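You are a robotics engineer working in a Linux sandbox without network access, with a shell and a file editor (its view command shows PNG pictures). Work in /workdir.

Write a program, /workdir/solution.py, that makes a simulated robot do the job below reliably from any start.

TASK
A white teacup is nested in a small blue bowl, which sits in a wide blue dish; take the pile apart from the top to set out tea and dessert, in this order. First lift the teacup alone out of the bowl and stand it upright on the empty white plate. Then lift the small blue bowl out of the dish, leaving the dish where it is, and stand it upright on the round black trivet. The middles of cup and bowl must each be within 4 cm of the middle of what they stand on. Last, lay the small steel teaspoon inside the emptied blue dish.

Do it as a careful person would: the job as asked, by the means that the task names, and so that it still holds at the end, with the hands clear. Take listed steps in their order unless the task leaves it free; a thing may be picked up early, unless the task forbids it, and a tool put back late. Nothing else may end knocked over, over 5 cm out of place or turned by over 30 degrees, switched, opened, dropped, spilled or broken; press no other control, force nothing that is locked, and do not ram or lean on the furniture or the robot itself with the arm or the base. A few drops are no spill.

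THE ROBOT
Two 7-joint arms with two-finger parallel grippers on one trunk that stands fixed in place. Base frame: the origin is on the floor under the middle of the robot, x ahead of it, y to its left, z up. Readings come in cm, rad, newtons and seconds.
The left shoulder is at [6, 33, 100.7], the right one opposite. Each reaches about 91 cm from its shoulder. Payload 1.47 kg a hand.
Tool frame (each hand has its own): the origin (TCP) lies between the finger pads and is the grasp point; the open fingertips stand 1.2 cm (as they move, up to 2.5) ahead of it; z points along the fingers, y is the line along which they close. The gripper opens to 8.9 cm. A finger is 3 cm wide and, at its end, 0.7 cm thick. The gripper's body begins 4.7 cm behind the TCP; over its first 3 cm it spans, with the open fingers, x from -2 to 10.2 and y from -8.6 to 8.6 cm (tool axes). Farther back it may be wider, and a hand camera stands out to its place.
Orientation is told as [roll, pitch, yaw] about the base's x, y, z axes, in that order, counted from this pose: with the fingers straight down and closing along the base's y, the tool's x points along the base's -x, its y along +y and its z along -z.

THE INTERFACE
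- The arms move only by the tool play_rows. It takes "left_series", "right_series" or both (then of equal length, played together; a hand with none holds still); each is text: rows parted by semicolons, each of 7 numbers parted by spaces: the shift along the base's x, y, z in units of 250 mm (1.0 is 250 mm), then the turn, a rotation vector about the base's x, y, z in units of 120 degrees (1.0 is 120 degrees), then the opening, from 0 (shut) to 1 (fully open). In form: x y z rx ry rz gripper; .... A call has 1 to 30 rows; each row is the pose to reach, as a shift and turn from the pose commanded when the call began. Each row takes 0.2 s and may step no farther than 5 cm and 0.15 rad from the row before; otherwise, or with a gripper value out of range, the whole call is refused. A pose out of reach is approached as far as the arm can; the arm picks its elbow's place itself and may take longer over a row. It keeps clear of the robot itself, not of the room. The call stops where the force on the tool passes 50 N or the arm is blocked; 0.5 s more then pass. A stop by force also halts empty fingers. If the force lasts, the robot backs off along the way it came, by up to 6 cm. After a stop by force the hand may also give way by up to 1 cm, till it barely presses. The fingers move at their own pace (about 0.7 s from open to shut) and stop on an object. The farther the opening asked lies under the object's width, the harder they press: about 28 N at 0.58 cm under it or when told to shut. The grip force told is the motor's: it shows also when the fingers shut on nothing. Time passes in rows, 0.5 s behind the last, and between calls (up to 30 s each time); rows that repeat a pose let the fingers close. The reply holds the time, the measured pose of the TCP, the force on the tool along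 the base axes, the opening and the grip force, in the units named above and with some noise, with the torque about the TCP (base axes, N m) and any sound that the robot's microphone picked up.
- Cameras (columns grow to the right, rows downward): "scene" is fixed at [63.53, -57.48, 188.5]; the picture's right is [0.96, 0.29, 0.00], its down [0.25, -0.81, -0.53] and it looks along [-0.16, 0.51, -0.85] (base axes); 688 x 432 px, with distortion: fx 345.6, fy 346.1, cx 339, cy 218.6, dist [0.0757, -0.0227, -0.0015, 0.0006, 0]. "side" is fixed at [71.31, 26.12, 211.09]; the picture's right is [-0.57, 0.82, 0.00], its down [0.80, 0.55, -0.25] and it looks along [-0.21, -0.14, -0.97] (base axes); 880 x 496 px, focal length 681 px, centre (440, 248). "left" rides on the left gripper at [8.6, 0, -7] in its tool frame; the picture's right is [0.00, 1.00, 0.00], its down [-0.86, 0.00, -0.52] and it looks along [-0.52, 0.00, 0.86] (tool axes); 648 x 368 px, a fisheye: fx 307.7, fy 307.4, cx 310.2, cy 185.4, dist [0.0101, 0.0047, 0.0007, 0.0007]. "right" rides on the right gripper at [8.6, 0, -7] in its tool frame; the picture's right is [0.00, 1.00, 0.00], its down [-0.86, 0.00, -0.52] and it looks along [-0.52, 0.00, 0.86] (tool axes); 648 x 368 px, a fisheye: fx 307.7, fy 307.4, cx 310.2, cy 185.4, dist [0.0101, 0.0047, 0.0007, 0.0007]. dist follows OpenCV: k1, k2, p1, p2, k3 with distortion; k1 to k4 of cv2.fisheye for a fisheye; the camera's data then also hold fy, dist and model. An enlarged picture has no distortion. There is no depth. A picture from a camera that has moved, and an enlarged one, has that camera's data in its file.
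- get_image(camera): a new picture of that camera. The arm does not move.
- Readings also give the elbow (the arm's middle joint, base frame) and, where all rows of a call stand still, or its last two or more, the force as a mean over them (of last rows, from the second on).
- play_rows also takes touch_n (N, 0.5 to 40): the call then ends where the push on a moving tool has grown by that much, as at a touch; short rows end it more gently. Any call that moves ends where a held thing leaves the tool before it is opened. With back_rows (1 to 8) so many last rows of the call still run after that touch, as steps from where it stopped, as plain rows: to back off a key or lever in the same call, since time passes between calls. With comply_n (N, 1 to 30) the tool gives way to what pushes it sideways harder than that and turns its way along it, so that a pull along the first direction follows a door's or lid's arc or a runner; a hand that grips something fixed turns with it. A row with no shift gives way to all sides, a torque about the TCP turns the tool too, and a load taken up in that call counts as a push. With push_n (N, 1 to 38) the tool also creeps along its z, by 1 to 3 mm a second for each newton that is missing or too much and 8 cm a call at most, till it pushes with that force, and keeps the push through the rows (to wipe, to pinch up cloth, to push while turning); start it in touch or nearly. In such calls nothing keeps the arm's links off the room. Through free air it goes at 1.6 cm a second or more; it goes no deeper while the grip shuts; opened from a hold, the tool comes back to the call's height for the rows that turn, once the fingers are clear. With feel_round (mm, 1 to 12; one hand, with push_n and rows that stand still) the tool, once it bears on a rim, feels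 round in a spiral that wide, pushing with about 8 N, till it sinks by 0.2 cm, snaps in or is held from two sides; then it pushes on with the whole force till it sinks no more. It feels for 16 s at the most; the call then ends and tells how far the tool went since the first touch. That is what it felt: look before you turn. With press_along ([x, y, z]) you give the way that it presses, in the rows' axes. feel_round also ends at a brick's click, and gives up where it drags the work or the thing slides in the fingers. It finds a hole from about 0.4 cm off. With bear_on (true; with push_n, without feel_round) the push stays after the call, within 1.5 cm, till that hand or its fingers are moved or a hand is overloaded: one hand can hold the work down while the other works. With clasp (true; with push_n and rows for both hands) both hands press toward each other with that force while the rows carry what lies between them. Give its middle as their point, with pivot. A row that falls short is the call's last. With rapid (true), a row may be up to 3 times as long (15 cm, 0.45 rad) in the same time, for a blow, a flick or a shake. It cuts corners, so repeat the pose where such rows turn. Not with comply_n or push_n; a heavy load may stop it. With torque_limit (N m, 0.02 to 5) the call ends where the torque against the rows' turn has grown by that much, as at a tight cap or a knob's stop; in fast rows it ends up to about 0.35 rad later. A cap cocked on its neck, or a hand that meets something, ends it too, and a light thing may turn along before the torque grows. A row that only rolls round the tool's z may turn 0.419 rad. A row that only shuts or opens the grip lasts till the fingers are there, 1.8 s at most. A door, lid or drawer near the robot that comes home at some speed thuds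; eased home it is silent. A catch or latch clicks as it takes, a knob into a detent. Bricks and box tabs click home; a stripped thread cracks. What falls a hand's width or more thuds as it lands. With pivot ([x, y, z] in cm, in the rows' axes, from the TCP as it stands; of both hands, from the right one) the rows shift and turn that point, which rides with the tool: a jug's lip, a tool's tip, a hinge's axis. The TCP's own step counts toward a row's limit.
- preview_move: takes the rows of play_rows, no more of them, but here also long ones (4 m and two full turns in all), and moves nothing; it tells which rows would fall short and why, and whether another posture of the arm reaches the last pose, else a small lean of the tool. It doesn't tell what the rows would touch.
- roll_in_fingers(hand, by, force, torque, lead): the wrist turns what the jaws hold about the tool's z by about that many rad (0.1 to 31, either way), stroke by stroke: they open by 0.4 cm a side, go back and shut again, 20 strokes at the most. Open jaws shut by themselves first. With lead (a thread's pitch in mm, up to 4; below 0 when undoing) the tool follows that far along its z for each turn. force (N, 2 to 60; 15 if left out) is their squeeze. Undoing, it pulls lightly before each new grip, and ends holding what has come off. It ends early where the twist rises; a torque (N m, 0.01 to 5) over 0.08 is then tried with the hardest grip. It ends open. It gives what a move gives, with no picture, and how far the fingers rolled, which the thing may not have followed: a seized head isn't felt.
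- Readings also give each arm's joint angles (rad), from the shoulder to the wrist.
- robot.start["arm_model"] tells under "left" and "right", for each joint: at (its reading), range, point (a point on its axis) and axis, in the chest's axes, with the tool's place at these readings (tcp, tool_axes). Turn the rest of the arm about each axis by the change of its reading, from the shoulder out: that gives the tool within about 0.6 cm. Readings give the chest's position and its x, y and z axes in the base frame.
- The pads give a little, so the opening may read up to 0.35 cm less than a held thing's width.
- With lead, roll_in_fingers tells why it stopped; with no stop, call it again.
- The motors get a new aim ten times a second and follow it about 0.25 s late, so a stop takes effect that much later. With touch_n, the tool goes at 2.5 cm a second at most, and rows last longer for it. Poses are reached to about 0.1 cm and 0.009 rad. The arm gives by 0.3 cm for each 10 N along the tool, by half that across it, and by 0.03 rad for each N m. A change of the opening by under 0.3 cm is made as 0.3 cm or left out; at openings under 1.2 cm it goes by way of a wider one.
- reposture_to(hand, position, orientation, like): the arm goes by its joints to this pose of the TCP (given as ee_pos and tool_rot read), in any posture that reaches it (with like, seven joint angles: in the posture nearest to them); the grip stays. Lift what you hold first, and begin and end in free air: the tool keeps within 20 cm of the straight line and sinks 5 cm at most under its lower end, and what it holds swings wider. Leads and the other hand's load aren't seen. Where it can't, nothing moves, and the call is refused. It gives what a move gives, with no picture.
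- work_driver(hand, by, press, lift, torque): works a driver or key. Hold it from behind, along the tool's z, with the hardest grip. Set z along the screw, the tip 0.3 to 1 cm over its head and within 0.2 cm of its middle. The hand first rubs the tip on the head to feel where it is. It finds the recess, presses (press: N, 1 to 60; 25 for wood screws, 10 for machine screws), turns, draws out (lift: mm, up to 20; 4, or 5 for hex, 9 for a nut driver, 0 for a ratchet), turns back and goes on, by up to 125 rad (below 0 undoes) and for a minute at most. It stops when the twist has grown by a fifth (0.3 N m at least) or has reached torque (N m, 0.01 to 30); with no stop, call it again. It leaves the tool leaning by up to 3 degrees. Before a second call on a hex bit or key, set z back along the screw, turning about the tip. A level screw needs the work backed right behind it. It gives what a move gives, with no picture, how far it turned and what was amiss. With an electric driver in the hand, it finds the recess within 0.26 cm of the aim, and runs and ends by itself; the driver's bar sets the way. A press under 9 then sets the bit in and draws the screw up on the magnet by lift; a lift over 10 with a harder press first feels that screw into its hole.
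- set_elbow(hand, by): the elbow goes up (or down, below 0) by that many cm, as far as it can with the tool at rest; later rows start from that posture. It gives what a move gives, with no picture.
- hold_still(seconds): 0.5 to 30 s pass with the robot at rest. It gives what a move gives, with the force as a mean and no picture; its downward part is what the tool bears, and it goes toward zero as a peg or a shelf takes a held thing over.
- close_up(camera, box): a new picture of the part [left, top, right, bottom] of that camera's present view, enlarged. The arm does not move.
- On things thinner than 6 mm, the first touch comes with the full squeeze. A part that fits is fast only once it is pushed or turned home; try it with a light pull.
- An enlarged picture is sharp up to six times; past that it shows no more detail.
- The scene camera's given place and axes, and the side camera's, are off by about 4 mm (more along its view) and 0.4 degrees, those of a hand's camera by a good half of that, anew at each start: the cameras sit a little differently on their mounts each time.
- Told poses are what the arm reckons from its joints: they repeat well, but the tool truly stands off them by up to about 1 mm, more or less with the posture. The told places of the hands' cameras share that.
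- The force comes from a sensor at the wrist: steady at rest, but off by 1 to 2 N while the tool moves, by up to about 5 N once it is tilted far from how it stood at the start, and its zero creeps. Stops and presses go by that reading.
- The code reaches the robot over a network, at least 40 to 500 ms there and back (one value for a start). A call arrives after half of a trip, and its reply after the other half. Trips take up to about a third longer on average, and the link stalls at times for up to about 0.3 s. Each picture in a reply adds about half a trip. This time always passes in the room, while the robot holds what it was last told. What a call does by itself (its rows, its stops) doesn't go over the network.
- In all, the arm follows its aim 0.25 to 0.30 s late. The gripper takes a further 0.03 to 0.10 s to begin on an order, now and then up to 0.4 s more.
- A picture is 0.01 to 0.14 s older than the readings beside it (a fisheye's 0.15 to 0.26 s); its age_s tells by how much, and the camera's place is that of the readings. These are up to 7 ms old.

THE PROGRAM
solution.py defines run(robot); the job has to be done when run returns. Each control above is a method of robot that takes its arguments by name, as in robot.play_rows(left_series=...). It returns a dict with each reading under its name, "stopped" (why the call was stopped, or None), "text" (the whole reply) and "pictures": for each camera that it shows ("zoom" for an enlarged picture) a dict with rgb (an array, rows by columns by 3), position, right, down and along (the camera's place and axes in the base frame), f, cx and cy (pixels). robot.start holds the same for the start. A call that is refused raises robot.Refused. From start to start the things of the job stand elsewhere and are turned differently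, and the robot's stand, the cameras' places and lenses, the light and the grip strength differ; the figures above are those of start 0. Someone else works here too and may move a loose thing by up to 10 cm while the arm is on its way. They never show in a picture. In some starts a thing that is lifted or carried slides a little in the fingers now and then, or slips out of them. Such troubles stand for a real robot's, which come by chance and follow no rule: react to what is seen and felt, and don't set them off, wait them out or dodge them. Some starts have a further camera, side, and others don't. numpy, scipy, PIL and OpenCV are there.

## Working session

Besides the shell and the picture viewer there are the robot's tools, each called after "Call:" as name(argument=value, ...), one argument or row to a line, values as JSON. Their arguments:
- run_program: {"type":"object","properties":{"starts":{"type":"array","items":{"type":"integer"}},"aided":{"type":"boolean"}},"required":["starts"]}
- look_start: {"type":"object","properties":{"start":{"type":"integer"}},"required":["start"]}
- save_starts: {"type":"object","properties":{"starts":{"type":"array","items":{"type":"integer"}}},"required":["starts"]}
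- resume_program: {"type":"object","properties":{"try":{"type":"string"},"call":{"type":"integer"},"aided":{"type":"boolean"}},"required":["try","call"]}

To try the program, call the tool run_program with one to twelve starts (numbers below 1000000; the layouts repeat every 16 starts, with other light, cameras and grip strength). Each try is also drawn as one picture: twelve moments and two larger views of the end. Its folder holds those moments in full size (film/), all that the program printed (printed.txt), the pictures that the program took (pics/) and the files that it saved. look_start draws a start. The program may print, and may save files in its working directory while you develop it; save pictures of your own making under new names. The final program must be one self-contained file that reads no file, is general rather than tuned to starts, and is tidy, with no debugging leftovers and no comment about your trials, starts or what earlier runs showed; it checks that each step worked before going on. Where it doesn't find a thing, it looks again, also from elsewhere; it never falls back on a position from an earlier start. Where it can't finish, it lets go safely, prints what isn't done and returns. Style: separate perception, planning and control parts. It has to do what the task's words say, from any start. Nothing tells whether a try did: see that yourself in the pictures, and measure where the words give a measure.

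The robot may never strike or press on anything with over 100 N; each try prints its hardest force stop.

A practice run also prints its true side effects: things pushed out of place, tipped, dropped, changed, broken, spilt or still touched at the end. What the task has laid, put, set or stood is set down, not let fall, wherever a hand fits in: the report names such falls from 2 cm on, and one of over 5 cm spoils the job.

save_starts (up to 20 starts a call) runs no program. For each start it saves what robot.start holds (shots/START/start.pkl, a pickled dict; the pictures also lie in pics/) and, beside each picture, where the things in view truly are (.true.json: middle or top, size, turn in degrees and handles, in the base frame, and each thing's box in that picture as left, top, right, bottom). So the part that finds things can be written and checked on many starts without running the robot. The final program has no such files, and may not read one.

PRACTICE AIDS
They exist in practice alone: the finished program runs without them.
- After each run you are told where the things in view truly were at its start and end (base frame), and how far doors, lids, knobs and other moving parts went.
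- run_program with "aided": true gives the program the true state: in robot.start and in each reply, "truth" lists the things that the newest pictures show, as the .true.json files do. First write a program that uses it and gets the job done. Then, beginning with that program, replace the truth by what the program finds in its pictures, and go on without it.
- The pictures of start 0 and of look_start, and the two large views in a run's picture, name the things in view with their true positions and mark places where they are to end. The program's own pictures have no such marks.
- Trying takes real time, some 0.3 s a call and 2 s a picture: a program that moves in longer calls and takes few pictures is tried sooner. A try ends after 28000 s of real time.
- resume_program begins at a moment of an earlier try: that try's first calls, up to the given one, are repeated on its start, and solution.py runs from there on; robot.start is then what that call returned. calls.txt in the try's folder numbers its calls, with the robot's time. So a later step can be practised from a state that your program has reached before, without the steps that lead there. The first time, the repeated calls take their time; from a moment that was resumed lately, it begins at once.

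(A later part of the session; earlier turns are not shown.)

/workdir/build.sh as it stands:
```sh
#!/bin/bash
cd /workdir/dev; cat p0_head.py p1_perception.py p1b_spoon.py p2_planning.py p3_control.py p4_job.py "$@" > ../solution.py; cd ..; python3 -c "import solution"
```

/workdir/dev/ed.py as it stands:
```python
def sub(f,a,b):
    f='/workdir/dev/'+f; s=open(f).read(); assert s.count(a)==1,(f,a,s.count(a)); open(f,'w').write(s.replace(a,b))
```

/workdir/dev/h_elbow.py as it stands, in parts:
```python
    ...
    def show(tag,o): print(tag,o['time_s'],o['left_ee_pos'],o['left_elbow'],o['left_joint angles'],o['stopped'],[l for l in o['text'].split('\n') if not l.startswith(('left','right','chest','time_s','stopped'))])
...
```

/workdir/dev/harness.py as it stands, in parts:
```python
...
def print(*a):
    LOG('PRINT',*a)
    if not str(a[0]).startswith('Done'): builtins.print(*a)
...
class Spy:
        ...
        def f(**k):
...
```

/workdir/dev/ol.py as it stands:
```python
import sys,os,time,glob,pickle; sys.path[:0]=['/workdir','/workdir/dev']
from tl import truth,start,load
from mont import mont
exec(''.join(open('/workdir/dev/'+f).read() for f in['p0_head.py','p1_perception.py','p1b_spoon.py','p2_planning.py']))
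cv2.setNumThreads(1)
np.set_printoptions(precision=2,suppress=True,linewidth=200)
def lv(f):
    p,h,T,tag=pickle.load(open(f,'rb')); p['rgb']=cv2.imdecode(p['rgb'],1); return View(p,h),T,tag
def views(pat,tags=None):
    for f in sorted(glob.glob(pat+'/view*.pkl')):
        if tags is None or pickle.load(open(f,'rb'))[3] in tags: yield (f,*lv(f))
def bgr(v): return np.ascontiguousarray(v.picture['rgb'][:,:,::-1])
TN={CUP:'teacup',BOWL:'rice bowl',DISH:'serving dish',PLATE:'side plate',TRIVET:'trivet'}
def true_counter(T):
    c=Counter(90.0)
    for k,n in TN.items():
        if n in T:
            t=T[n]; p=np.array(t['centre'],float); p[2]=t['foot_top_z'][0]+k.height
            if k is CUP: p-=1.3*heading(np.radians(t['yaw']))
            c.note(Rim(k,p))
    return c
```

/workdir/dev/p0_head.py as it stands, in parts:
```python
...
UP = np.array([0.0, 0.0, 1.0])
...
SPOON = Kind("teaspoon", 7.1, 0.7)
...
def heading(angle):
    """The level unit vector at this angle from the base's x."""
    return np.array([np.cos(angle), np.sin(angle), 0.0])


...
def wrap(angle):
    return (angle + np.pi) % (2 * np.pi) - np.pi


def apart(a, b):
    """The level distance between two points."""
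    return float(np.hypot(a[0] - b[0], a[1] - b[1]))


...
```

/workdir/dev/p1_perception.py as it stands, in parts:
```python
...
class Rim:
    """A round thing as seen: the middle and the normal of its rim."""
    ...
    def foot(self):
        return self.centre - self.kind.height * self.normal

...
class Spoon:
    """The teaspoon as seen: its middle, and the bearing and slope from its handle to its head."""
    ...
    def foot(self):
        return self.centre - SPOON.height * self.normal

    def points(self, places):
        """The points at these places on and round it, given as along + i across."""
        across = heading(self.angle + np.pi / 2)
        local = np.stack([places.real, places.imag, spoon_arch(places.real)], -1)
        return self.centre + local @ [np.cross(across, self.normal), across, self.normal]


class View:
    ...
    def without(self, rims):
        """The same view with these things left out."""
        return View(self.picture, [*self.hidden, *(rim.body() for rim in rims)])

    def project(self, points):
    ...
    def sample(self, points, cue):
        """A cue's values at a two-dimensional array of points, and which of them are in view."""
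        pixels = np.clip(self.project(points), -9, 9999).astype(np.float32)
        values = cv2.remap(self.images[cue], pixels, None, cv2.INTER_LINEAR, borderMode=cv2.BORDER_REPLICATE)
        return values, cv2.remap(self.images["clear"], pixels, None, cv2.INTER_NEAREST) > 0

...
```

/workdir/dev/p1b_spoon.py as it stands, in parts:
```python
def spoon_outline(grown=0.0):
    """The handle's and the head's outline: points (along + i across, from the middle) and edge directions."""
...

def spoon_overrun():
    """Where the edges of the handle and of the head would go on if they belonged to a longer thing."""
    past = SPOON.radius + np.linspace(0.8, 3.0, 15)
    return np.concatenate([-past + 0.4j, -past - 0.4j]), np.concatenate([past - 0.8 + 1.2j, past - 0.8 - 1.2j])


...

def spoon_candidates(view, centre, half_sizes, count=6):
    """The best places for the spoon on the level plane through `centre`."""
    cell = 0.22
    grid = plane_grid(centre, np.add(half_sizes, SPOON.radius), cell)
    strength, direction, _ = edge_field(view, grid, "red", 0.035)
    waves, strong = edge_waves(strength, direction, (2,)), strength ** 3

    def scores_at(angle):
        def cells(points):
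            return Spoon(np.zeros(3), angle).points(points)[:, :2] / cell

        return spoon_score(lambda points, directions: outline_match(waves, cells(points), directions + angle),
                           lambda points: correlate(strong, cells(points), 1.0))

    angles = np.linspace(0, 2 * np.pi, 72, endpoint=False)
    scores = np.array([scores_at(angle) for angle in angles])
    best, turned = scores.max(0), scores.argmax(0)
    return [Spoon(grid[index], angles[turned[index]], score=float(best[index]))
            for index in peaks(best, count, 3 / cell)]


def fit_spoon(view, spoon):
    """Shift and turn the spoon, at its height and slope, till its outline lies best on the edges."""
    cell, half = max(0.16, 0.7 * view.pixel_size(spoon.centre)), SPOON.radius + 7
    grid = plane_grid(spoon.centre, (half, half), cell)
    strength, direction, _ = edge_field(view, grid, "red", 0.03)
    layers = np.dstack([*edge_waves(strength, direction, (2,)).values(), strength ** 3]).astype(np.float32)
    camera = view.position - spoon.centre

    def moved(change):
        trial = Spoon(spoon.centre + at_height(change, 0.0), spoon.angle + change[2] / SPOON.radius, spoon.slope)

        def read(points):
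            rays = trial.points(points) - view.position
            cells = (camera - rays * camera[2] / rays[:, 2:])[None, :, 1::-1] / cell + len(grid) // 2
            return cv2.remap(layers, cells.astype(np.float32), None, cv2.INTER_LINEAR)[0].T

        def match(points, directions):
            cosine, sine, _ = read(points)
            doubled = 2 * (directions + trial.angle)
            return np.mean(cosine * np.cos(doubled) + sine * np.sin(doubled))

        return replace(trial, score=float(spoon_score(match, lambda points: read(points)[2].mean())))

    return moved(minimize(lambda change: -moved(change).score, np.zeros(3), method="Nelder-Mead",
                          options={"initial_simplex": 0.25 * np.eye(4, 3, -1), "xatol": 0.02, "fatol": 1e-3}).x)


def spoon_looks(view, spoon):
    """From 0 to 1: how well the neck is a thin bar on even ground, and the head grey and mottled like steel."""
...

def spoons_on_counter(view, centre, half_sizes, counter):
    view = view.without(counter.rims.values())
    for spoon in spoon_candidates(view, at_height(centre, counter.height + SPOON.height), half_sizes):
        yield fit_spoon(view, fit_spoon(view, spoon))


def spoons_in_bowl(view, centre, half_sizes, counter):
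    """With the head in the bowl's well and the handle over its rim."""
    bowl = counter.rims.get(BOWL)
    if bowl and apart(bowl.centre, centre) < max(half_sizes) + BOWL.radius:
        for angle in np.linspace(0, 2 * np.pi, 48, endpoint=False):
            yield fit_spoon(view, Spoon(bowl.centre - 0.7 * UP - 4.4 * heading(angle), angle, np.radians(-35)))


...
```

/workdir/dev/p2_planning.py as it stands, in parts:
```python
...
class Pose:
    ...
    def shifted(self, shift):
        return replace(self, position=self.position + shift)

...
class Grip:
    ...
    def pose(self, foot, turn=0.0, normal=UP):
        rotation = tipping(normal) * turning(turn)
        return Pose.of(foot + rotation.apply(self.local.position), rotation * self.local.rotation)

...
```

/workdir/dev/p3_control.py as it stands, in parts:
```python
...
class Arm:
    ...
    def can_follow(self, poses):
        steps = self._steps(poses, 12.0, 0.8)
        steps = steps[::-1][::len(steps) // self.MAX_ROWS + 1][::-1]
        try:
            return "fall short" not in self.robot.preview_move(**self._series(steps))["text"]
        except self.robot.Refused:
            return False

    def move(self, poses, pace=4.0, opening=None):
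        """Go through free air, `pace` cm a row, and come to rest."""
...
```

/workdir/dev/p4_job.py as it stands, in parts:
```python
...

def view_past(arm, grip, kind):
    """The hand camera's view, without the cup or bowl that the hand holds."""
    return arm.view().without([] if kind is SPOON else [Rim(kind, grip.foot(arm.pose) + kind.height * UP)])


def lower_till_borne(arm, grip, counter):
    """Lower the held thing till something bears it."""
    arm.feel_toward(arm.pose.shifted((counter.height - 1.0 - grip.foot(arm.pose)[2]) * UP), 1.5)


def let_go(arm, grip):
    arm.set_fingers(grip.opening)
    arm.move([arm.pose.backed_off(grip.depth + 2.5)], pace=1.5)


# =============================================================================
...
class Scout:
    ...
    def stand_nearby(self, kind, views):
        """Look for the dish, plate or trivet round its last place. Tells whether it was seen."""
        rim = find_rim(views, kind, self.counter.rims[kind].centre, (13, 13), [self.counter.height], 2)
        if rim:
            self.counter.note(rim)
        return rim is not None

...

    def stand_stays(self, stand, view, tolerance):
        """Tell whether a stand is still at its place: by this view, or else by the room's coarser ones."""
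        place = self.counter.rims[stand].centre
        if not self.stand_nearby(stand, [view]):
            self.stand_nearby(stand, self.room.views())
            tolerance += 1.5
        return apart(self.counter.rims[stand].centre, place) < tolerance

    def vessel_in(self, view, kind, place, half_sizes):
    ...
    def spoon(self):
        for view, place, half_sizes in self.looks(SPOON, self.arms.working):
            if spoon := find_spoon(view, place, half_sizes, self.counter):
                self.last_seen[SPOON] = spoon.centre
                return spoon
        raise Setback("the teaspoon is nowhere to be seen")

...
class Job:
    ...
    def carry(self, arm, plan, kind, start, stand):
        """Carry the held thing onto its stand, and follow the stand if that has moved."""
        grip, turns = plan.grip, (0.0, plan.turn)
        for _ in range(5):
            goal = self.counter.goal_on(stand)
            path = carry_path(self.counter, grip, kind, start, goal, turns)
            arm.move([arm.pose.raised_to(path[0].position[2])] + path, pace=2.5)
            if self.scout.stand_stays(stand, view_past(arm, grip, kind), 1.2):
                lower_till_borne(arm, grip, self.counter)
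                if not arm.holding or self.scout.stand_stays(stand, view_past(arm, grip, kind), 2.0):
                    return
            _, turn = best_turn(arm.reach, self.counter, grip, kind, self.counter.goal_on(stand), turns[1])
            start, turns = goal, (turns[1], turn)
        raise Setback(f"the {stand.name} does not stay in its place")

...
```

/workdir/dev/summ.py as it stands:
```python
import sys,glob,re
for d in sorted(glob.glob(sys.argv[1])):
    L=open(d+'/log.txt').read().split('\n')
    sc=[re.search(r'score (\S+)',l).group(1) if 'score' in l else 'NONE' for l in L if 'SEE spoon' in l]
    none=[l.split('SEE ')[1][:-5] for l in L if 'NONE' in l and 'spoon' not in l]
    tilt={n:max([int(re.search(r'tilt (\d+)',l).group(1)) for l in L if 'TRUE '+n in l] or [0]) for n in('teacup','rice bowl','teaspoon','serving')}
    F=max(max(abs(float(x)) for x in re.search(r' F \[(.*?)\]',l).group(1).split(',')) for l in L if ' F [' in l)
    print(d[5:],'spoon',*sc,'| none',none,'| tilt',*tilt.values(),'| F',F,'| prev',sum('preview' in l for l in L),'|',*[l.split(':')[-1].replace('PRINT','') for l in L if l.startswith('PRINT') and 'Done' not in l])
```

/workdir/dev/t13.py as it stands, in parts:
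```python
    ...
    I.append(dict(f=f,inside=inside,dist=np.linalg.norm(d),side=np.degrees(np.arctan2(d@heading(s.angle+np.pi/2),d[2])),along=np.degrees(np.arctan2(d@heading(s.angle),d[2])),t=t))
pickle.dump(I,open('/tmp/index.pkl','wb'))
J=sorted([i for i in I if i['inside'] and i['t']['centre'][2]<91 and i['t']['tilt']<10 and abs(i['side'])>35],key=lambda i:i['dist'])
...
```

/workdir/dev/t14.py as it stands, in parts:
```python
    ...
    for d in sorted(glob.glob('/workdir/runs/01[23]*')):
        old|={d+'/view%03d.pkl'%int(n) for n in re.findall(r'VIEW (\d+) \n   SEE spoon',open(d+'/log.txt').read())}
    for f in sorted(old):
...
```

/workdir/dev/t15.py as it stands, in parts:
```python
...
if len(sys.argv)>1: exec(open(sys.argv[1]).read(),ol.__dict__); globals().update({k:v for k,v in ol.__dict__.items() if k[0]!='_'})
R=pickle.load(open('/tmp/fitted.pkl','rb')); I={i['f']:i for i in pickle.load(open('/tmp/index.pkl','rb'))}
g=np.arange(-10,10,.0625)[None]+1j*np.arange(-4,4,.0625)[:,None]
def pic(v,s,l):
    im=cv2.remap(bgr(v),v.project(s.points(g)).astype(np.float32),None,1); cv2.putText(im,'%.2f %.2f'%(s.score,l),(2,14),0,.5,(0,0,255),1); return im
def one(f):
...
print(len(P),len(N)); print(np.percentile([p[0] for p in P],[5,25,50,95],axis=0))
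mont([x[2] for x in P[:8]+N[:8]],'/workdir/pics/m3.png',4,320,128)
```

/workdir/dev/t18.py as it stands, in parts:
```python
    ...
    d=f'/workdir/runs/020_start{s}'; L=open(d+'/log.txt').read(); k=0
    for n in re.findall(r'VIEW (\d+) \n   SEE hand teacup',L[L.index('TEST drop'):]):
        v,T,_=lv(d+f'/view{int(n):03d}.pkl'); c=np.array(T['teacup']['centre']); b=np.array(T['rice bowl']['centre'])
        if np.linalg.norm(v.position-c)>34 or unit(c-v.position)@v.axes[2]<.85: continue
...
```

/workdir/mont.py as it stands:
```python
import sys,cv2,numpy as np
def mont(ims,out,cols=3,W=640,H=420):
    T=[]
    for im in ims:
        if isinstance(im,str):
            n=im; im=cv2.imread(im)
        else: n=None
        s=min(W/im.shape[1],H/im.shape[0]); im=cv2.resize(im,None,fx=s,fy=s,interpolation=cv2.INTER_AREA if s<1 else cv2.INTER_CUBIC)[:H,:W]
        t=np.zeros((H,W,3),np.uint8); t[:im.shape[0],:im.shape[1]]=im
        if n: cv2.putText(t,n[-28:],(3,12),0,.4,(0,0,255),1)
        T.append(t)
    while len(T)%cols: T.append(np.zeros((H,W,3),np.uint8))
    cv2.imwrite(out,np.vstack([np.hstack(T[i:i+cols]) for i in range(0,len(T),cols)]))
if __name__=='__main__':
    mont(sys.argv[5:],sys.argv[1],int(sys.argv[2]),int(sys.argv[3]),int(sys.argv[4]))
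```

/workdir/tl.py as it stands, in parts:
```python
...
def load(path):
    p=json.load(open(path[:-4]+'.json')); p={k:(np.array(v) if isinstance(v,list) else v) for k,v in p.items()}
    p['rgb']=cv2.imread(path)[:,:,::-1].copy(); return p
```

Call:
run_program(
  starts=[77,78,79,80,81,83],
  aided=true,
)

```text
start 77: the program ran to its end; ended at 148 s after 92 calls; force stops 0; side effects: none; picture: runs/021_start77/film.png
truly, at the start (base frame, cm): teacup middle [64.0, 9.9, 95.1], turned -90.0 degrees; side plate middle [64.8, 49.8, 91.0], turned -125.0 degrees; rice bowl middle [64.0, 9.9, 93.3], turned -90.0 degrees; trivet middle [59.2, -15.1, 90.9], turned 163.0 degrees; teaspoon middle [58.6, -44.2, 90.7], turned -102.0 degrees; serving dish middle [64.0, 10.0, 92.2], turned -90.0 degrees
truly, at the end (base frame, cm): teacup middle [65.3, 48.8, 93.7], turned -91.0 degrees; side plate middle [64.8, 49.8, 91.0], turned -125.0 degrees; rice bowl middle [59.2, -15.0, 94.5], turned -92.0 degrees; trivet middle [59.2, -15.1, 90.9], turned 163.0 degrees; teaspoon middle [65.0, 11.1, 92.8], turned -130.0 degrees; serving dish middle [64.0, 10.0, 92.2], turned -90.0 degrees
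truly, parts that move: left burner knob turns from 0 (shut) to 170 (open) degrees: 0 at the start, 0 to 0 on the way, 0 at the end; middle burner knob turns from 0 (shut) to 170 (open) degrees: 0 at the start, 0 to 0 on the way, 0 at the end; kitchen scale tare button slides from 0 (shut) to 2 (open) mm: -0 at the start, -0 to -0 on the way, -0 at the end; right burner knob turns from 0 (shut) to 170 (open) degrees: 0 at the start, 0 to 0 on the way, 0 at the end; left pan cupboard door turns from 0 (shut) to 108 (open) degrees: 0 at the start, 0 to 0 on the way, 0 at the end
TEST shift plate [-3.3, -9.3, 0.0]
TEST shift trivet [-1.1, 7.1, 0.0]
Setback (lay the teaspoon in the dish): it is no longer under the hand
TEST shift dish [-6.0, 4.3, 0.0]

start 78: the program ran to its end; ended at 129 s after 88 calls; force stops 0; side effects: none; picture: runs/021_start78/film.png
truly, at the start (base frame, cm): teacup middle [59.0, 14.9, 95.1], turned -90.0 degrees; side plate middle [54.4, 62.5, 91.0], turned 8.0 degrees; rice bowl middle [59.0, 14.9, 93.3], turned -90.0 degrees; trivet middle [59.2, -8.4, 90.9], turned -91.0 degrees; teaspoon middle [57.8, -30.8, 90.7], turned -74.0 degrees; serving dish middle [59.0, 15.0, 92.2], turned -90.0 degrees
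truly, at the end (base frame, cm): teacup middle [54.4, 61.6, 93.7], turned -92.0 degrees; side plate middle [54.4, 62.5, 91.0], turned 8.0 degrees; rice bowl middle [59.5, -8.6, 94.5], turned -91.0 degrees; trivet middle [59.2, -8.4, 90.9], turned -91.0 degrees; teaspoon middle [58.9, 15.7, 93.1], turned -135.0 degrees; serving dish middle [59.0, 15.0, 92.2], turned -90.0 degrees
truly, parts that move: left burner knob turns from 0 (shut) to 170 (open) degrees: 0 at the start, 0 to 0 on the way, 0 at the end; middle burner knob turns from 0 (shut) to 170 (open) degrees: 0 at the start, 0 to 0 on the way, 0 at the end; kitchen scale tare button slides from 0 (shut) to 2 (open) mm: -0 at the start, -0 to -0 on the way, -0 at the end; right burner knob turns from 0 (shut) to 170 (open) degrees: 0 at the start, 0 to 0 on the way, 0 at the end; left pan cupboard door turns from 0 (shut) to 108 (open) degrees: 0 at the start, 0 to 0 on the way, 0 at the end
TEST shift plate [-0.9, -9.3, 0.0]
TEST shift trivet [3.2, 7.1, 0.0]
TEST shift dish [-9.2, 3.2, 0.0]

start 79: the program ran to its end; ended at 115 s after 80 calls; force stops 0; side effects: none; picture: runs/021_start79/film.png
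truly, at the start (base frame, cm): teacup middle [64.0, 9.9, 95.1], turned -90.0 degrees; side plate middle [62.3, 45.9, 91.0], turned -150.0 degrees; rice bowl middle [64.0, 9.9, 93.3], turned -90.0 degrees; trivet middle [61.6, -20.8, 90.9], turned -14.0 degrees; teaspoon middle [69.0, -42.7, 90.7], turned 177.0 degrees; serving dish middle [64.0, 10.0, 92.2], turned -90.0 degrees
truly, at the end (base frame, cm): teacup middle [62.8, 44.9, 93.7], turned -93.0 degrees; side plate middle [62.3, 45.9, 91.0], turned -150.0 degrees; rice bowl middle [61.7, -20.5, 94.5], turned -92.0 degrees; trivet middle [61.6, -20.8, 90.9], turned -14.0 degrees; teaspoon middle [64.2, 9.8, 93.1], turned -163.0 degrees; serving dish middle [64.0, 10.0, 92.2], turned -90.0 degrees
truly, parts that move: left burner knob turns from 0 (shut) to 170 (open) degrees: 0 at the start, 0 to 0 on the way, 0 at the end; middle burner knob turns from 0 (shut) to 170 (open) degrees: 0 at the start, 0 to 0 on the way, 0 at the end; kitchen scale tare button slides from 0 (shut) to 2 (open) mm: -0 at the start, -0 to -0 on the way, -0 at the end; right burner knob turns from 0 (shut) to 170 (open) degrees: 0 at the start, 0 to 0 on the way, 0 at the end
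TEST shift plate [5.2, -3.1, 0.0]
TEST shift trivet [7.1, 3.9, 0.0]
TEST shift dish [-7.7, 4.9, 0.0]

start 80: the program ran to its end; ended at 143 s after 105 calls; force stops 0; side effects: none; picture: runs/021_start80/film.png
truly, at the start (base frame, cm): teacup middle [54.0, 9.9, 95.1], turned -90.0 degrees; side plate middle [53.8, 51.0, 91.0], turned -48.0 degrees; rice bowl middle [54.0, 9.9, 93.3], turned -90.0 degrees; trivet middle [55.0, -18.9, 90.9], turned -27.0 degrees; teaspoon middle [61.7, -38.1, 90.7], turned -44.0 degrees; serving dish middle [54.0, 10.0, 92.2], turned -90.0 degrees
truly, at the end (base frame, cm): teacup middle [53.4, 50.0, 93.7], turned -85.0 degrees; side plate middle [53.8, 51.0, 91.0], turned -48.0 degrees; rice bowl middle [54.7, -18.1, 94.5], turned -87.0 degrees; trivet middle [55.0, -18.9, 90.9], turned -27.0 degrees; teaspoon middle [53.7, 11.1, 93.1], turned -4.0 degrees; serving dish middle [54.0, 10.0, 92.2], turned -90.0 degrees
truly, parts that move: left burner knob turns from 0 (shut) to 170 (open) degrees: 0 at the start, 0 to 0 on the way, 0 at the end; middle burner knob turns from 0 (shut) to 170 (open) degrees: 0 at the start, 0 to 0 on the way, 0 at the end; kitchen scale tare button slides from 0 (shut) to 2 (open) mm: -0 at the start, -0 to -0 on the way, -0 at the end; right burner knob turns from 0 (shut) to 170 (open) degrees: 0 at the start, 0 to 0 on the way, 0 at the end
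TEST shift plate [4.8, -6.0, 0.0]
TEST shift trivet [-1.3, -7.8, 0.0]
TEST shift dish [-3.1, -9.4, 0.0]

start 81: the program ran to its end; ended at 155 s after 84 calls; force stops 0; side effects: none; picture: runs/021_start81/film.png
truly, at the start (base frame, cm): teacup middle [64.0, 14.9, 95.1], turned -90.0 degrees; side plate middle [64.2, 59.6, 91.0], turned -30.0 degrees; rice bowl middle [64.0, 14.9, 93.3], turned -90.0 degrees; trivet middle [60.7, -9.3, 90.9], turned -81.0 degrees; teaspoon middle [68.1, -43.7, 90.7], turned -121.0 degrees; serving dish middle [64.0, 15.0, 92.2], turned -90.0 degrees
truly, at the end (base frame, cm): teacup middle [64.5, 58.6, 93.7], turned -94.0 degrees; side plate middle [64.2, 59.6, 91.0], turned -30.0 degrees; rice bowl middle [60.8, -9.7, 94.5], turned -95.0 degrees; trivet middle [60.7, -9.3, 90.9], turned -81.0 degrees; teaspoon middle [65.3, 15.8, 92.8], turned -145.0 degrees; serving dish middle [64.0, 15.0, 92.2], turned -90.0 degrees
truly, parts that move: left burner knob turns from 0 (shut) to 170 (open) degrees: 0 at the start, 0 to 0 on the way, 0 at the end; middle burner knob turns from 0 (shut) to 170 (open) degrees: 0 at the start, 0 to 0 on the way, 0 at the end; kitchen scale tare button slides from 0 (shut) to 2 (open) mm: -0 at the start, -0 to -0 on the way, -0 at the end; right burner knob turns from 0 (shut) to 170 (open) degrees: 0 at the start, 0 to 0 on the way, 0 at the end
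TEST shift plate [-3.7, -6.7, 0.0]
TEST shift trivet [-8.4, -3.9, 0.0]
TEST shift dish [-2.2, -6.7, 0.0]

start 83: the program ran to its end; ended at 116 s after 82 calls; force stops 0; side effects: none; picture: runs/021_start83/film.png
truly, at the start (base frame, cm): teacup middle [59.0, 14.9, 95.1], turned -90.0 degrees; side plate middle [52.7, 44.7, 91.0], turned -178.0 degrees; rice bowl middle [59.0, 14.9, 93.3], turned -90.0 degrees; trivet middle [61.1, -10.5, 90.9], turned -97.0 degrees; teaspoon middle [60.6, -30.2, 90.7], turned 15.0 degrees; serving dish middle [59.0, 15.0, 92.2], turned -90.0 degrees
truly, at the end (base frame, cm): teacup middle [53.0, 43.8, 93.7], turned -94.0 degrees; side plate middle [52.7, 44.7, 91.0], turned -178.0 degrees; rice bowl middle [61.2, -10.8, 94.5], turned -96.0 degrees; trivet middle [61.1, -10.5, 90.9], turned -97.0 degrees; teaspoon middle [58.4, 14.8, 93.0], turned 32.0 degrees; serving dish middle [59.0, 15.0, 92.2], turned -90.0 degrees
truly, parts that move: left burner knob turns from 0 (shut) to 170 (open) degrees: 0 at the start, 0 to 0 on the way, 0 at the end; middle burner knob turns from 0 (shut) to 170 (open) degrees: 0 at the start, 0 to 0 on the way, 0 at the end; kitchen scale tare button slides from 0 (shut) to 2 (open) mm: -0 at the start, -0 to -0 on the way, -0 at the end; right burner knob turns from 0 (shut) to 170 (open) degrees: 0 at the start, 0 to 0 on the way, 0 at the end; left pan cupboard door turns from 0 (shut) to 108 (open) degrees: 0 at the start, 0 to 0 on the way, 0 at the end
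TEST shift plate [-8.7, -3.1, 0.0]
TEST shift trivet [6.2, -0.2, 0.0]
TEST shift dish [-4.2, -7.1, 0.0]
```

```bash
cd /workdir && python3 dev/summ.py 'runs/021*' | cut -d'|' -f1-5 | cut -c1-190; sed -n '/TEST shift trivet/,/Done/p' runs/021_start80/log.txt | grep -E "TRUE rice|SEE|PLAN|PRINT|TOUCH" | sed -E 's/cpu.*//; s/  +/ /g; s/elb.*\]//' | cut -c1-120
```

```text
021_start77 spoon 0.77 NONE 0.75 0.79 | none ['hand dish'] | tilt 5 1 90 0 | F 3.5 | prev 0 
021_start78 spoon 0.83 0.79 | none ['hand plate', 'hand teacup'] | tilt 2 1 6 0 | F 1.8 | prev 0 
021_start79 spoon 0.80 0.70 | none [] | tilt 2 1 6 0 | F 1.8 | prev 0 
021_start80 spoon 0.78 0.63 | none ['hand trivet', 'room trivet', 'hand trivet', 'room trivet', 'hand trivet', 'hand dish', 'hand dish', 'hand dish'] | tilt 1 3 9 0 | F 2.9 | prev 0 
021_start81 spoon 0.79 0.73 | none ['hand dish'] | tilt 1 1 17 0 | F 1.9 | prev 0 
021_start83 spoon 0.70 0.71 | none ['hand plate'] | tilt 4 1 8 0 | F 2.9 | prev 0 
PRINT TEST shift trivet [-1.3, -7.8, 0.0]
 TRUE rice bowl [53.2, -25.5, 96.5] yaw -84.0 tilt 1 [93.7, 99.2]
 SEE hand trivet NONE
 SEE room trivet NONE
45 r t 63.5 [56.4, -30.7, 97.2] [-20.0, 0.0, -150.0] F [0.3, 0.1, 0.2] w 1.03  TOUCH
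 TRUE rice bowl [53.3, -25.6, 94.5] yaw -84.0 tilt 1 [91.7, 97.3]
46 r t 64.6 [56.4, -30.7, 97.2] [-20.0, 0.0, -150.0] F [0.2, 0.2, 0.3] w 1.03  TOUCH
 SEE hand trivet NONE
 SEE room trivet NONE
 SEE hand small bowl dof 5 [53.3, -25.5, 91.8] score 0.71 tilt 1 dist 22 err [-0.01, 0.11, 0.0] 
 SEE hand trivet dof 2 [54.7, -18.3, 89.6] score 0.47 tilt 0 dist 28 err [-0.27, 0.57, -0.43] 
 PLAN left at [-2.8, 4.9, 5.1] lean 19 yaw -150 turn 0 cost 0.16 
 SEE hand small bowl dof 5 [52.9, -26.1, 91.3] score 0.58 tilt 2 dist 18 err [-0.38, -0.47, -0.49] 
 SEE hand small bowl dof 5 [52.9, -26.1, 91.3] score 0.57 tilt 2 dist 17 err [-0.39, -0.46, -0.49] 
 TRUE rice bowl [53.0, -25.7, 94.6] yaw -88.0 tilt 3 [91.6, 97.5]
 TRUE rice bowl [54.7, -18.2, 96.6] yaw -88.0 tilt 3 [93.7, 99.6]
 SEE hand trivet dof 2 [54.8, -19.1, 89.6] score 0.78 tilt 0 dist 19 err [-0.19, -0.16, -0.43] 
66 l t 90.2 [51.9, -13.4, 96.9] [18.0, -0.0, -150.0] F [-0.2, 0.1, -1.1] w 1.06  TOUCH
 TRUE rice bowl [54.7, -18.2, 94.6] yaw -88.0 tilt 3 [91.6, 97.5]
67 l t 91.2 [51.9, -13.4, 96.9] [18.0, -0.0, -150.0] F [-0.1, 0.4, -0.8] w 1.06  TOUCH
 SEE hand trivet dof 2 [54.9, -19.0, 89.6] score 0.75 tilt 0 dist 18 err [-0.15, -0.13, -0.43] 
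 TRUE rice bowl [54.7, -18.1, 94.5] yaw -87.0 tilt 0 [91.8, 97.1]
 SEE hand small bowl dof 5 [54.7, -17.9, 92.1] score 0.97 tilt 2 dist 22 err [-0.03, 0.2, 0.32] 
 SEE hand trivet NONE
 SEE room trivet dof 2 [54.7, -18.1, 89.6] score 0.72 tilt 0 dist 98 err [-0.26, 0.77, -0.43] 
PRINT Done: stand the small bowl on the trivet
```

```bash
cd /workdir/dev && export OMP_NUM_THREADS=1 && python3 - <<'E'
from ed import sub
sub('p4_job.py','''def view_past(arm, grip, kind):
    """The hand camera's view, without the cup or bowl that the hand holds."""
    return arm.view().without([] if kind is SPOON else [Rim(kind, grip.foot(arm.pose) + kind.height * UP)])
''','''def view_past(arm, grip, kind):
    """The hand camera's view, without the cup or bowl that the hand holds."""
    return arm.view().without([] if kind is SPOON else [Rim(kind, grip.foot(arm.pose) + kind.height * UP)])


def views_past(arm, grip, kind):
    """A view past the held thing, and then, if asked for, a wider one from higher up."""
    yield view_past(arm, grip, kind)
    low, high = arm.pose, arm.pose.shifted(9.0 * UP)
    if arm.can_follow([high]):
        arm.move([high], pace=2.5)
        wider = view_past(arm, grip, kind)
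        arm.move([low], pace=2.5)
        yield wider
''')
sub('p4_job.py','''    def stand_stays(self, stand, view, tolerance):
        """Tell whether a stand is still at its place: by this view, or else by the room's coarser ones."""
        place = self.counter.rims[stand].centre
        if not self.stand_nearby(stand, [view]):
            self.stand_nearby(stand, self.room.views())
            tolerance += 1.5
        return apart(self.counter.rims[stand].centre, place) < tolerance
''','''    def stand_has_moved(self, stand, views, tolerance):
        """Tell whether a stand shows away from its place: in a hand's view, or else in the room's coarser ones."""
        place = self.counter.rims[stand].centre
        for view in views:
            if self.stand_nearby(stand, [view]):
                return apart(self.counter.rims[stand].centre, place) > tolerance
            if self.stand_nearby(stand, self.room.views()):
                return apart(self.counter.rims[stand].centre, place) > tolerance + 1.5
        return False
''')
sub('p4_job.py','''            if self.scout.stand_stays(stand, view_past(arm, grip, kind), 1.2):
                lower_till_borne(arm, grip, self.counter)
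                if not arm.holding or self.scout.stand_stays(stand, view_past(arm, grip, kind), 2.0):
''','''            if not self.scout.stand_has_moved(stand, views_past(arm, grip, kind), 1.2):
                lower_till_borne(arm, grip, self.counter)
                if not arm.holding or not self.scout.stand_has_moved(stand, [view_past(arm, grip, kind)], 2.0):
''')
from ol import *
import re
d='/workdir/runs/019_start62'; ims=[]
for n,l in re.findall(r'VIEW (\d+) \n   SEE spoon(.*)',open(d+'/log.txt').read())[2:4]:
    print(l); v,T,_=lv(d+f'/view{int(n):03d}.pkl'); v=v.without(true_counter(T).rims.values()); im=bgr(v)
    cs,_=cv2.findContours(v.images['clear'].astype(np.uint8),cv2.RETR_LIST,cv2.CHAIN_APPROX_SIMPLE); cv2.drawContours(im,cs,-1,(0,0,255),1); ims.append(im)
    t=T['teaspoon']; s=fit_spoon(v,Spoon(np.array(t['centre']),np.radians(t['yaw']))); print(t['centre'],s.score,spoon_looks(v,s))
mont(ims,'/workdir/pics/m7.png',2,560,318)
E
```

```text
 [67.5, -32.0, 90.2] ang -72 slope 0 score 0.43 err [0.17, -0.58, -0.48, 2.41] cpu 1.6
[68.0, -31.7, 90.7] 0.18284668797900547 0.7378680635901058
 [68.8, -31.3, 90.2] ang -79 slope 0 score 0.41 err [-0.23, 0.88, -0.48, -5.14] cpu 1.0
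[68.0, -31.7, 90.7] 0.5331016493782047 0.9150184229016304
```

View /workdir/pics/m7.png

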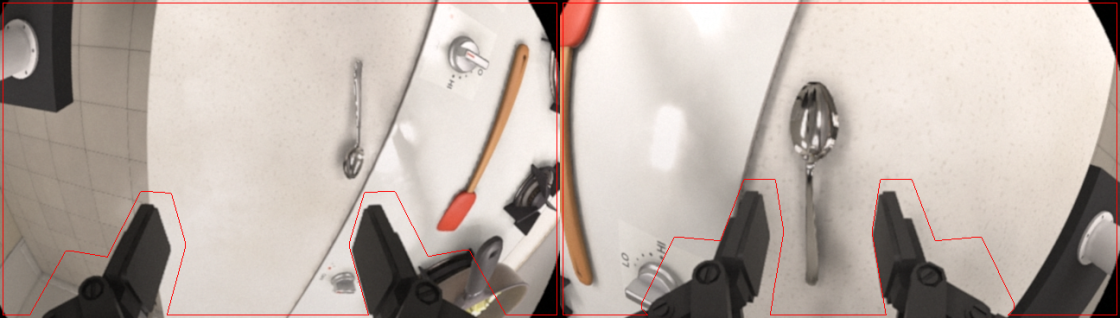

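```bash
cd /workdir/dev && export OMP_NUM_THREADS=1 && python3 - <<'E'
from ed import sub
import re
s=open('p1b_spoon.py').read()
a=s.index('def spoon_overrun'); b=s.index('def spoon_candidates')
s=s[:a]+'''def spoon_surroundings():
    """To one side of the handle and of the head: where the edge of a longer thing would go on, and the ground."""
    past = SPOON.radius + np.linspace(0.8, 3.0, 15)
    return [(overrun, ground[ground.imag > 0])
            for overrun, (ground, _) in zip((-past + 0.4j, past - 0.8 + 1.2j), spoon_outline(1.2))]


SPOON_PARTS = list(zip(spoon_outline(), spoon_surroundings()))
MIX=0.2


def spoon_score(match, clutter=None):
    """Handle and head both have to show. Edges round them count against it, but little if to one side only."""
    score = 1.0
    for (outline, (overrun, ground)), weight in zip(SPOON_PARTS, (0.4, 0.6)):
        part = match(*outline)
        if clutter:
            sides = [np.maximum(match(mirror(overrun), np.pi / 2), 0) + clutter(mirror(ground))
                     for mirror in (np.array, np.conj)]
            part = part - 0.6*(1-MIX) * np.minimum(*sides) - 0.6*MIX * np.maximum(*sides)
        score = score * np.maximum(part, 0.02) ** weight
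    return score


'''+s[b:]
open('p1b_spoon.py','w').write(s)
sub('p1b_spoon.py','    def moved(change):\n','    def moved(change, final=False):\n')
sub('p1b_spoon.py','''        return replace(trial, score=float(spoon_score(match, lambda points: read(points)[2].mean())))
''','''        def clutter(points):
            return read(points)[2].mean()

        return replace(trial, score=float(spoon_score(match, clutter if final else None)))
''')
sub('p1b_spoon.py','''    return moved(minimize(lambda change: -moved(change).score, np.zeros(3), method="Nelder-Mead",
                          options={"initial_simplex": 0.25 * np.eye(4, 3, -1), "xatol": 0.02, "fatol": 1e-3}).x)
''','''    best = minimize(lambda change: -moved(change).score, np.zeros(3), method="Nelder-Mead",
                    options={"initial_simplex": 0.25 * np.eye(4, 3, -1), "xatol": 0.02, "fatol": 1e-3})
    return moved(best.x, final=True)
''')
E
python3 t13.py >/dev/null
cat > t19.py <<'E'
# whole searches on recorded views: best true and best false score per view
import ol,re
from ol import *
from multiprocessing import Pool
if len(sys.argv)>2: exec(sys.argv[2],ol.__dict__)
search=getattr(ol,sys.argv[1])
I={i['f']:i for i in pickle.load(open('/tmp/index.pkl','rb'))}
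F=set(pickle.load(open('/tmp/fitted.pkl','rb')))
for d in glob.glob('/workdir/runs/0*'):
    if d[14:17]>='018' and os.path.exists(d+'/log.txt'): F|={d+'/view%03d.pkl'%int(n) for n in re.findall(r'VIEW (\d+) \n   SEE spoon',open(d+'/log.txt').read())}
g=np.arange(-10,10,.0625)[None]+1j*np.arange(-4,4,.0625)[:,None]
def pic(v,s,l):
    im=cv2.remap(bgr(v),v.project(s.points(g)).astype(np.float32),None,1); cv2.putText(im,'%.2f %.2f'%(s.score,l),(2,14),0,.5,(0,0,255),1); return im
def one(f):
    v,T,_=lv(f); t=T['teaspoon']; c=np.array(t['centre'],float); P=[];N=[]; C=true_counter(T); ts=Spoon(c,np.radians(t['yaw']))
    mid=v.position+v.axes[2]*(90.7-v.position[2])/v.axes[2][2]; half=0.7*(v.position[2]-90)
    for s in search(v,mid,(half,half),C):
        l=spoon_looks(v,s); e=s.centre-c; da=np.degrees(wrap(s.angle-ts.angle))
        if apart(s.centre,c)<2 and abs(da)<12: P.append((np.array([s.score*l,s.score,l,I[f]['dist'],e@heading(s.angle),e@heading(s.angle+np.pi/2),da]),f[14:-4],pic(v,s,l)))
        elif apart(s.centre,c)>3 or abs(da)>25: N.append((np.array([s.score*l,s.score,l,*e]),f[14:-4],pic(v,s,l)))
    due=I[f]['inside'] and c[2]<91.2 and apart(c,v.position)<.7*(v.position[2]-90) and v.without(C.rims.values()).sample(ts.points(np.linspace(-6,6,5)[None]+0j),'red')[1].all()
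    if sys.argv[1]!='spoons_on_counter': due=bool(P)
    P=P or [(np.array([0,0,0,I[f]['dist'],0,0,0]),f[14:-4],pic(v,ts,0))]
    return [max(P,key=lambda x:x[0][0])]*bool(due),sorted(N,key=lambda x:-x[0][0])[:1]
with Pool(2) as p: Q=p.map(one,sorted(F&set(I)),1)
P=sum((q[0] for q in Q),[]); N=sum((q[1] for q in Q),[])
P.sort(key=lambda x:x[0][0]); N.sort(key=lambda x:-x[0][0])
for x in P[:8]+['']+N[:6]: print(*x[:2])
print(len(P),len(N)); print(np.percentile([p[0] for p in P],[2,10,50,98],axis=0))
mont([x[2] for x in P[:8]+N[:8]],'/workdir/pics/m3.png',4,320,128)
E
time python3 t19.py spoons_on_counter
```

```text
[ 0.42  0.56  0.74 16.14 -0.17  0.82 -4.96] 019_start62/view019
[ 0.43  0.43  1.   16.52 -0.34  0.16  1.5 ] 018_start53/view019
[ 0.44  0.44  1.   15.99  0.58 -0.31  0.57] 012_start37/view020
[ 0.46  0.46  1.   40.27  0.22 -0.39  0.75] 012_start37/view019
[ 0.47  0.47  1.   27.69 -0.23 -0.53 -2.73] 019_start63/view019
[ 0.48  0.48  1.   16.38  0.1  -0.11 -0.05] 013_start42/view021
[ 0.49  0.49  1.   29.6  -0.12 -0.44 -0.77] 019_start62/view018
[ 0.49  0.49  1.   16.62 -1.02 -0.51  4.54] 013_start45/view023

[ 0.55  0.55  1.   -1.57  3.89  0.  ] 012_start30/view019
[0.36 0.36 0.98 5.16 1.67 0.  ] 018_start48/view019
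[ 0.33  0.33  1.    4.3  -7.44  0.  ] 019_start64/view015
[ 0.33  0.33  1.    5.31 -7.56  0.  ] 012_start32/view019
[ 0.32  0.37  0.87 12.21  5.71 -5.7 ] 013_start41/view019
[ 0.31  0.36  0.87 12.44 32.74 -4.  ] 019_start64/view017
125 202
[[ 0.45  0.47  0.94 15.75 -0.77 -0.52 -3.88]
 [ 0.53  0.53  1.   16.16 -0.35 -0.31 -1.31]
 [ 0.72  0.73  1.   27.25 -0.06 -0.04 -0.18]
 [ 0.85  0.85  1.   40.3   0.34  0.54  4.2 ]]
real	5m22.495s
user	10m33.730s
sys	0m2.483s
```

View /workdir/pics/m3.png

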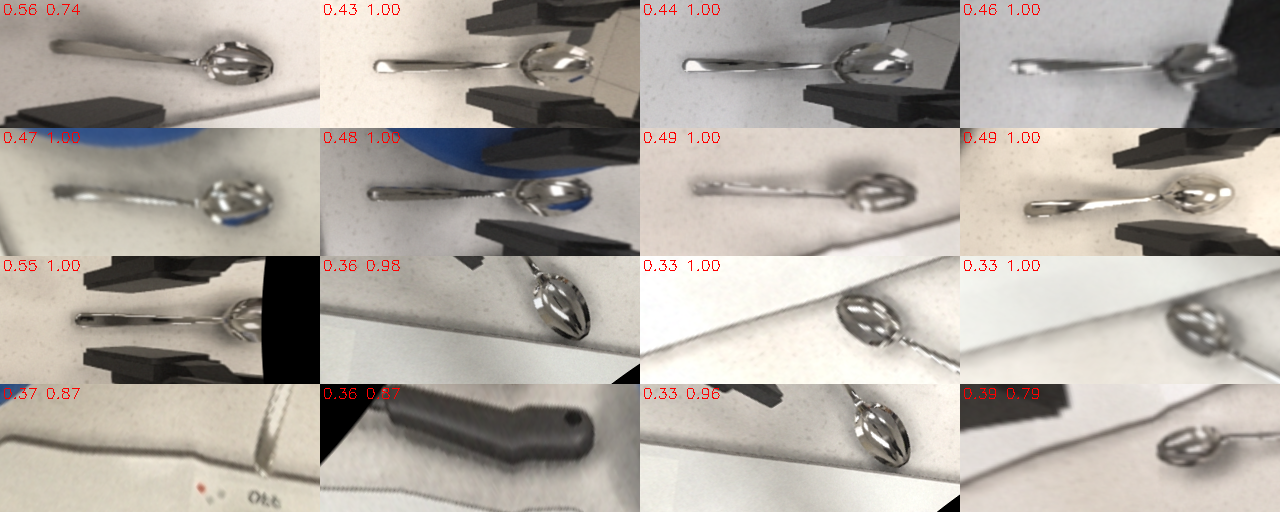

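```bash
cd /workdir/dev && export OMP_NUM_THREADS=1 && python3 - <<'E'
from ed import sub
sub('p1b_spoon.py','''    best = minimize(lambda change: -moved(change).score, np.zeros(3), method="Nelder-Mead",
                    options={"initial_simplex": 0.25 * np.eye(4, 3, -1), "xatol": 0.02, "fatol": 1e-3})
    return moved(best.x, final=True)
''','''    about_head = np.append(-0.36 * heading(spoon.angle + np.pi / 2)[:2], 0.55)
    fits = [minimize(lambda change: -moved(change).score, start, method="Nelder-Mead",
                     options={"initial_simplex": start + 0.25 * np.eye(4, 3, -1), "xatol": 0.02, "fatol": 1e-3})
            for start in np.outer((-1, 0, 1), about_head)]
    return moved(min(fits, key=lambda fit: fit.fun).x, final=True)
''')
sub('p1b_spoon.py','fit_spoon(view, fit_spoon(view, spoon))','fit_spoon(view, spoon)')
sub('p1b_spoon.py','MIX=0.2\n','')
sub('p1b_spoon.py','0.6*(1-MIX) * np.minimum(*sides) - 0.6*MIX * np.maximum(*sides)','0.48 * np.minimum(*sides) - 0.12 * np.maximum(*sides)')
sub('p1b_spoon.py','2 * np.pi, 48,','2 * np.pi, 36,')
E
time python3 t19.py spoons_on_counter
```

```text
[ 0.44  0.44  1.   16.52 -0.34  0.15  1.31] 018_start53/view019
[ 0.44  0.44  1.   15.99  0.59 -0.3   0.46] 012_start37/view020
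[ 0.46  0.46  1.   40.27  0.27 -0.36  0.62] 012_start37/view019
[ 0.47  0.5   0.95 28.11 -0.65 -0.02 -3.1 ] 013_start47/view020
[ 0.49  0.49  1.   29.6  -0.13 -0.44 -0.58] 019_start62/view018
[ 0.5   0.5   1.   27.07  0.08 -0.33  1.17] 012_start37/view021
[ 0.5   0.5   1.   16.72 -0.26 -0.14 -0.71] 013_start47/view046
[ 0.5   0.5   1.   16.38  0.09 -0.12  0.06] 013_start42/view021

[ 0.55  0.55  1.   -1.53  3.79  0.  ] 012_start30/view019
[ 0.34  0.34  1.    5.36 -7.65  0.  ] 012_start32/view019
[0.33 0.36 0.9  5.14 1.69 0.  ] 018_start48/view019
[ 0.32  0.37  0.88 12.21  5.66 -5.7 ] 013_start41/view019
[ 0.32  0.4   0.81  2.37 -8.75  0.  ] 019_start62/view018
[ 0.31  0.35  0.88 12.39 32.78 -4.  ] 019_start64/view017
125 202
[[ 0.46  0.47  0.9  15.75 -0.75 -0.35 -2.57]
 [ 0.54  0.54  0.99 16.16 -0.35 -0.24 -1.46]
 [ 0.73  0.73  1.   27.25 -0.05  0.   -0.18]
 [ 0.85  0.85  1.   40.3   0.37  0.46  2.61]]
real	5m39.449s
user	11m8.240s
sys	0m2.804s
```

```bash
cd /workdir/dev && export OMP_NUM_THREADS=1 && time python3 t19.py spoons_in_bowl | head -16
```

```text
[ 0.    0.09  0.   21.96  0.82  1.46  4.21] 013_start41/view019
[ 0.    0.02  0.   29.98 -0.17  0.97  7.29] 013_start41/view023
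[ 0.    0.02  0.02 36.31  0.04 -0.59  4.56] 013_start44/view022
[ 0.04  0.09  0.5  34.39 -0.5   0.7   3.28] 013_start41/view024
[ 0.11  0.19  0.58 22.61 -0.2   0.18  3.28] 013_start41/view029
[ 0.17  0.32  0.54 21.91 -0.13 -0.19 -5.2 ] 013_start44/view061
[ 0.22  0.33  0.68 22.1  -0.02  0.1  -0.09] 013_start44/view060
[ 0.24  0.42  0.56 21.6  -0.07  0.06  0.06] 013_start44/view025

[ 0.13  0.13  1.   -7.98  0.17 -0.  ] 013_start41/view023
[ 0.12  0.15  0.82 -1.63  1.8  -0.  ] 013_start41/view024
[ 0.12  0.14  0.86  3.12  0.17 -0.  ] 013_start44/view026
[ 0.11  0.13  0.86 -2.28  2.19 -0.  ] 013_start44/view051
[ 0.11  0.12  0.85  5.11 -0.14  0.1 ] 013_start44/view053
[ 0.1   0.12  0.86  2.88  0.04 -0.  ] 013_start44/view034
16 93
real	1m0.672s
user	1m58.255s
sys	0m1.122s
```

```bash
cd /workdir/dev && export OMP_NUM_THREADS=1 && python3 t19.py spoons_on_things > /tmp/on_things.txt 2>&1; cat /tmp/on_things.txt
```

```text
Still running in the background as job /tmp/bash_jobs.1000/96f8142aedc8 (pid 6780).
```

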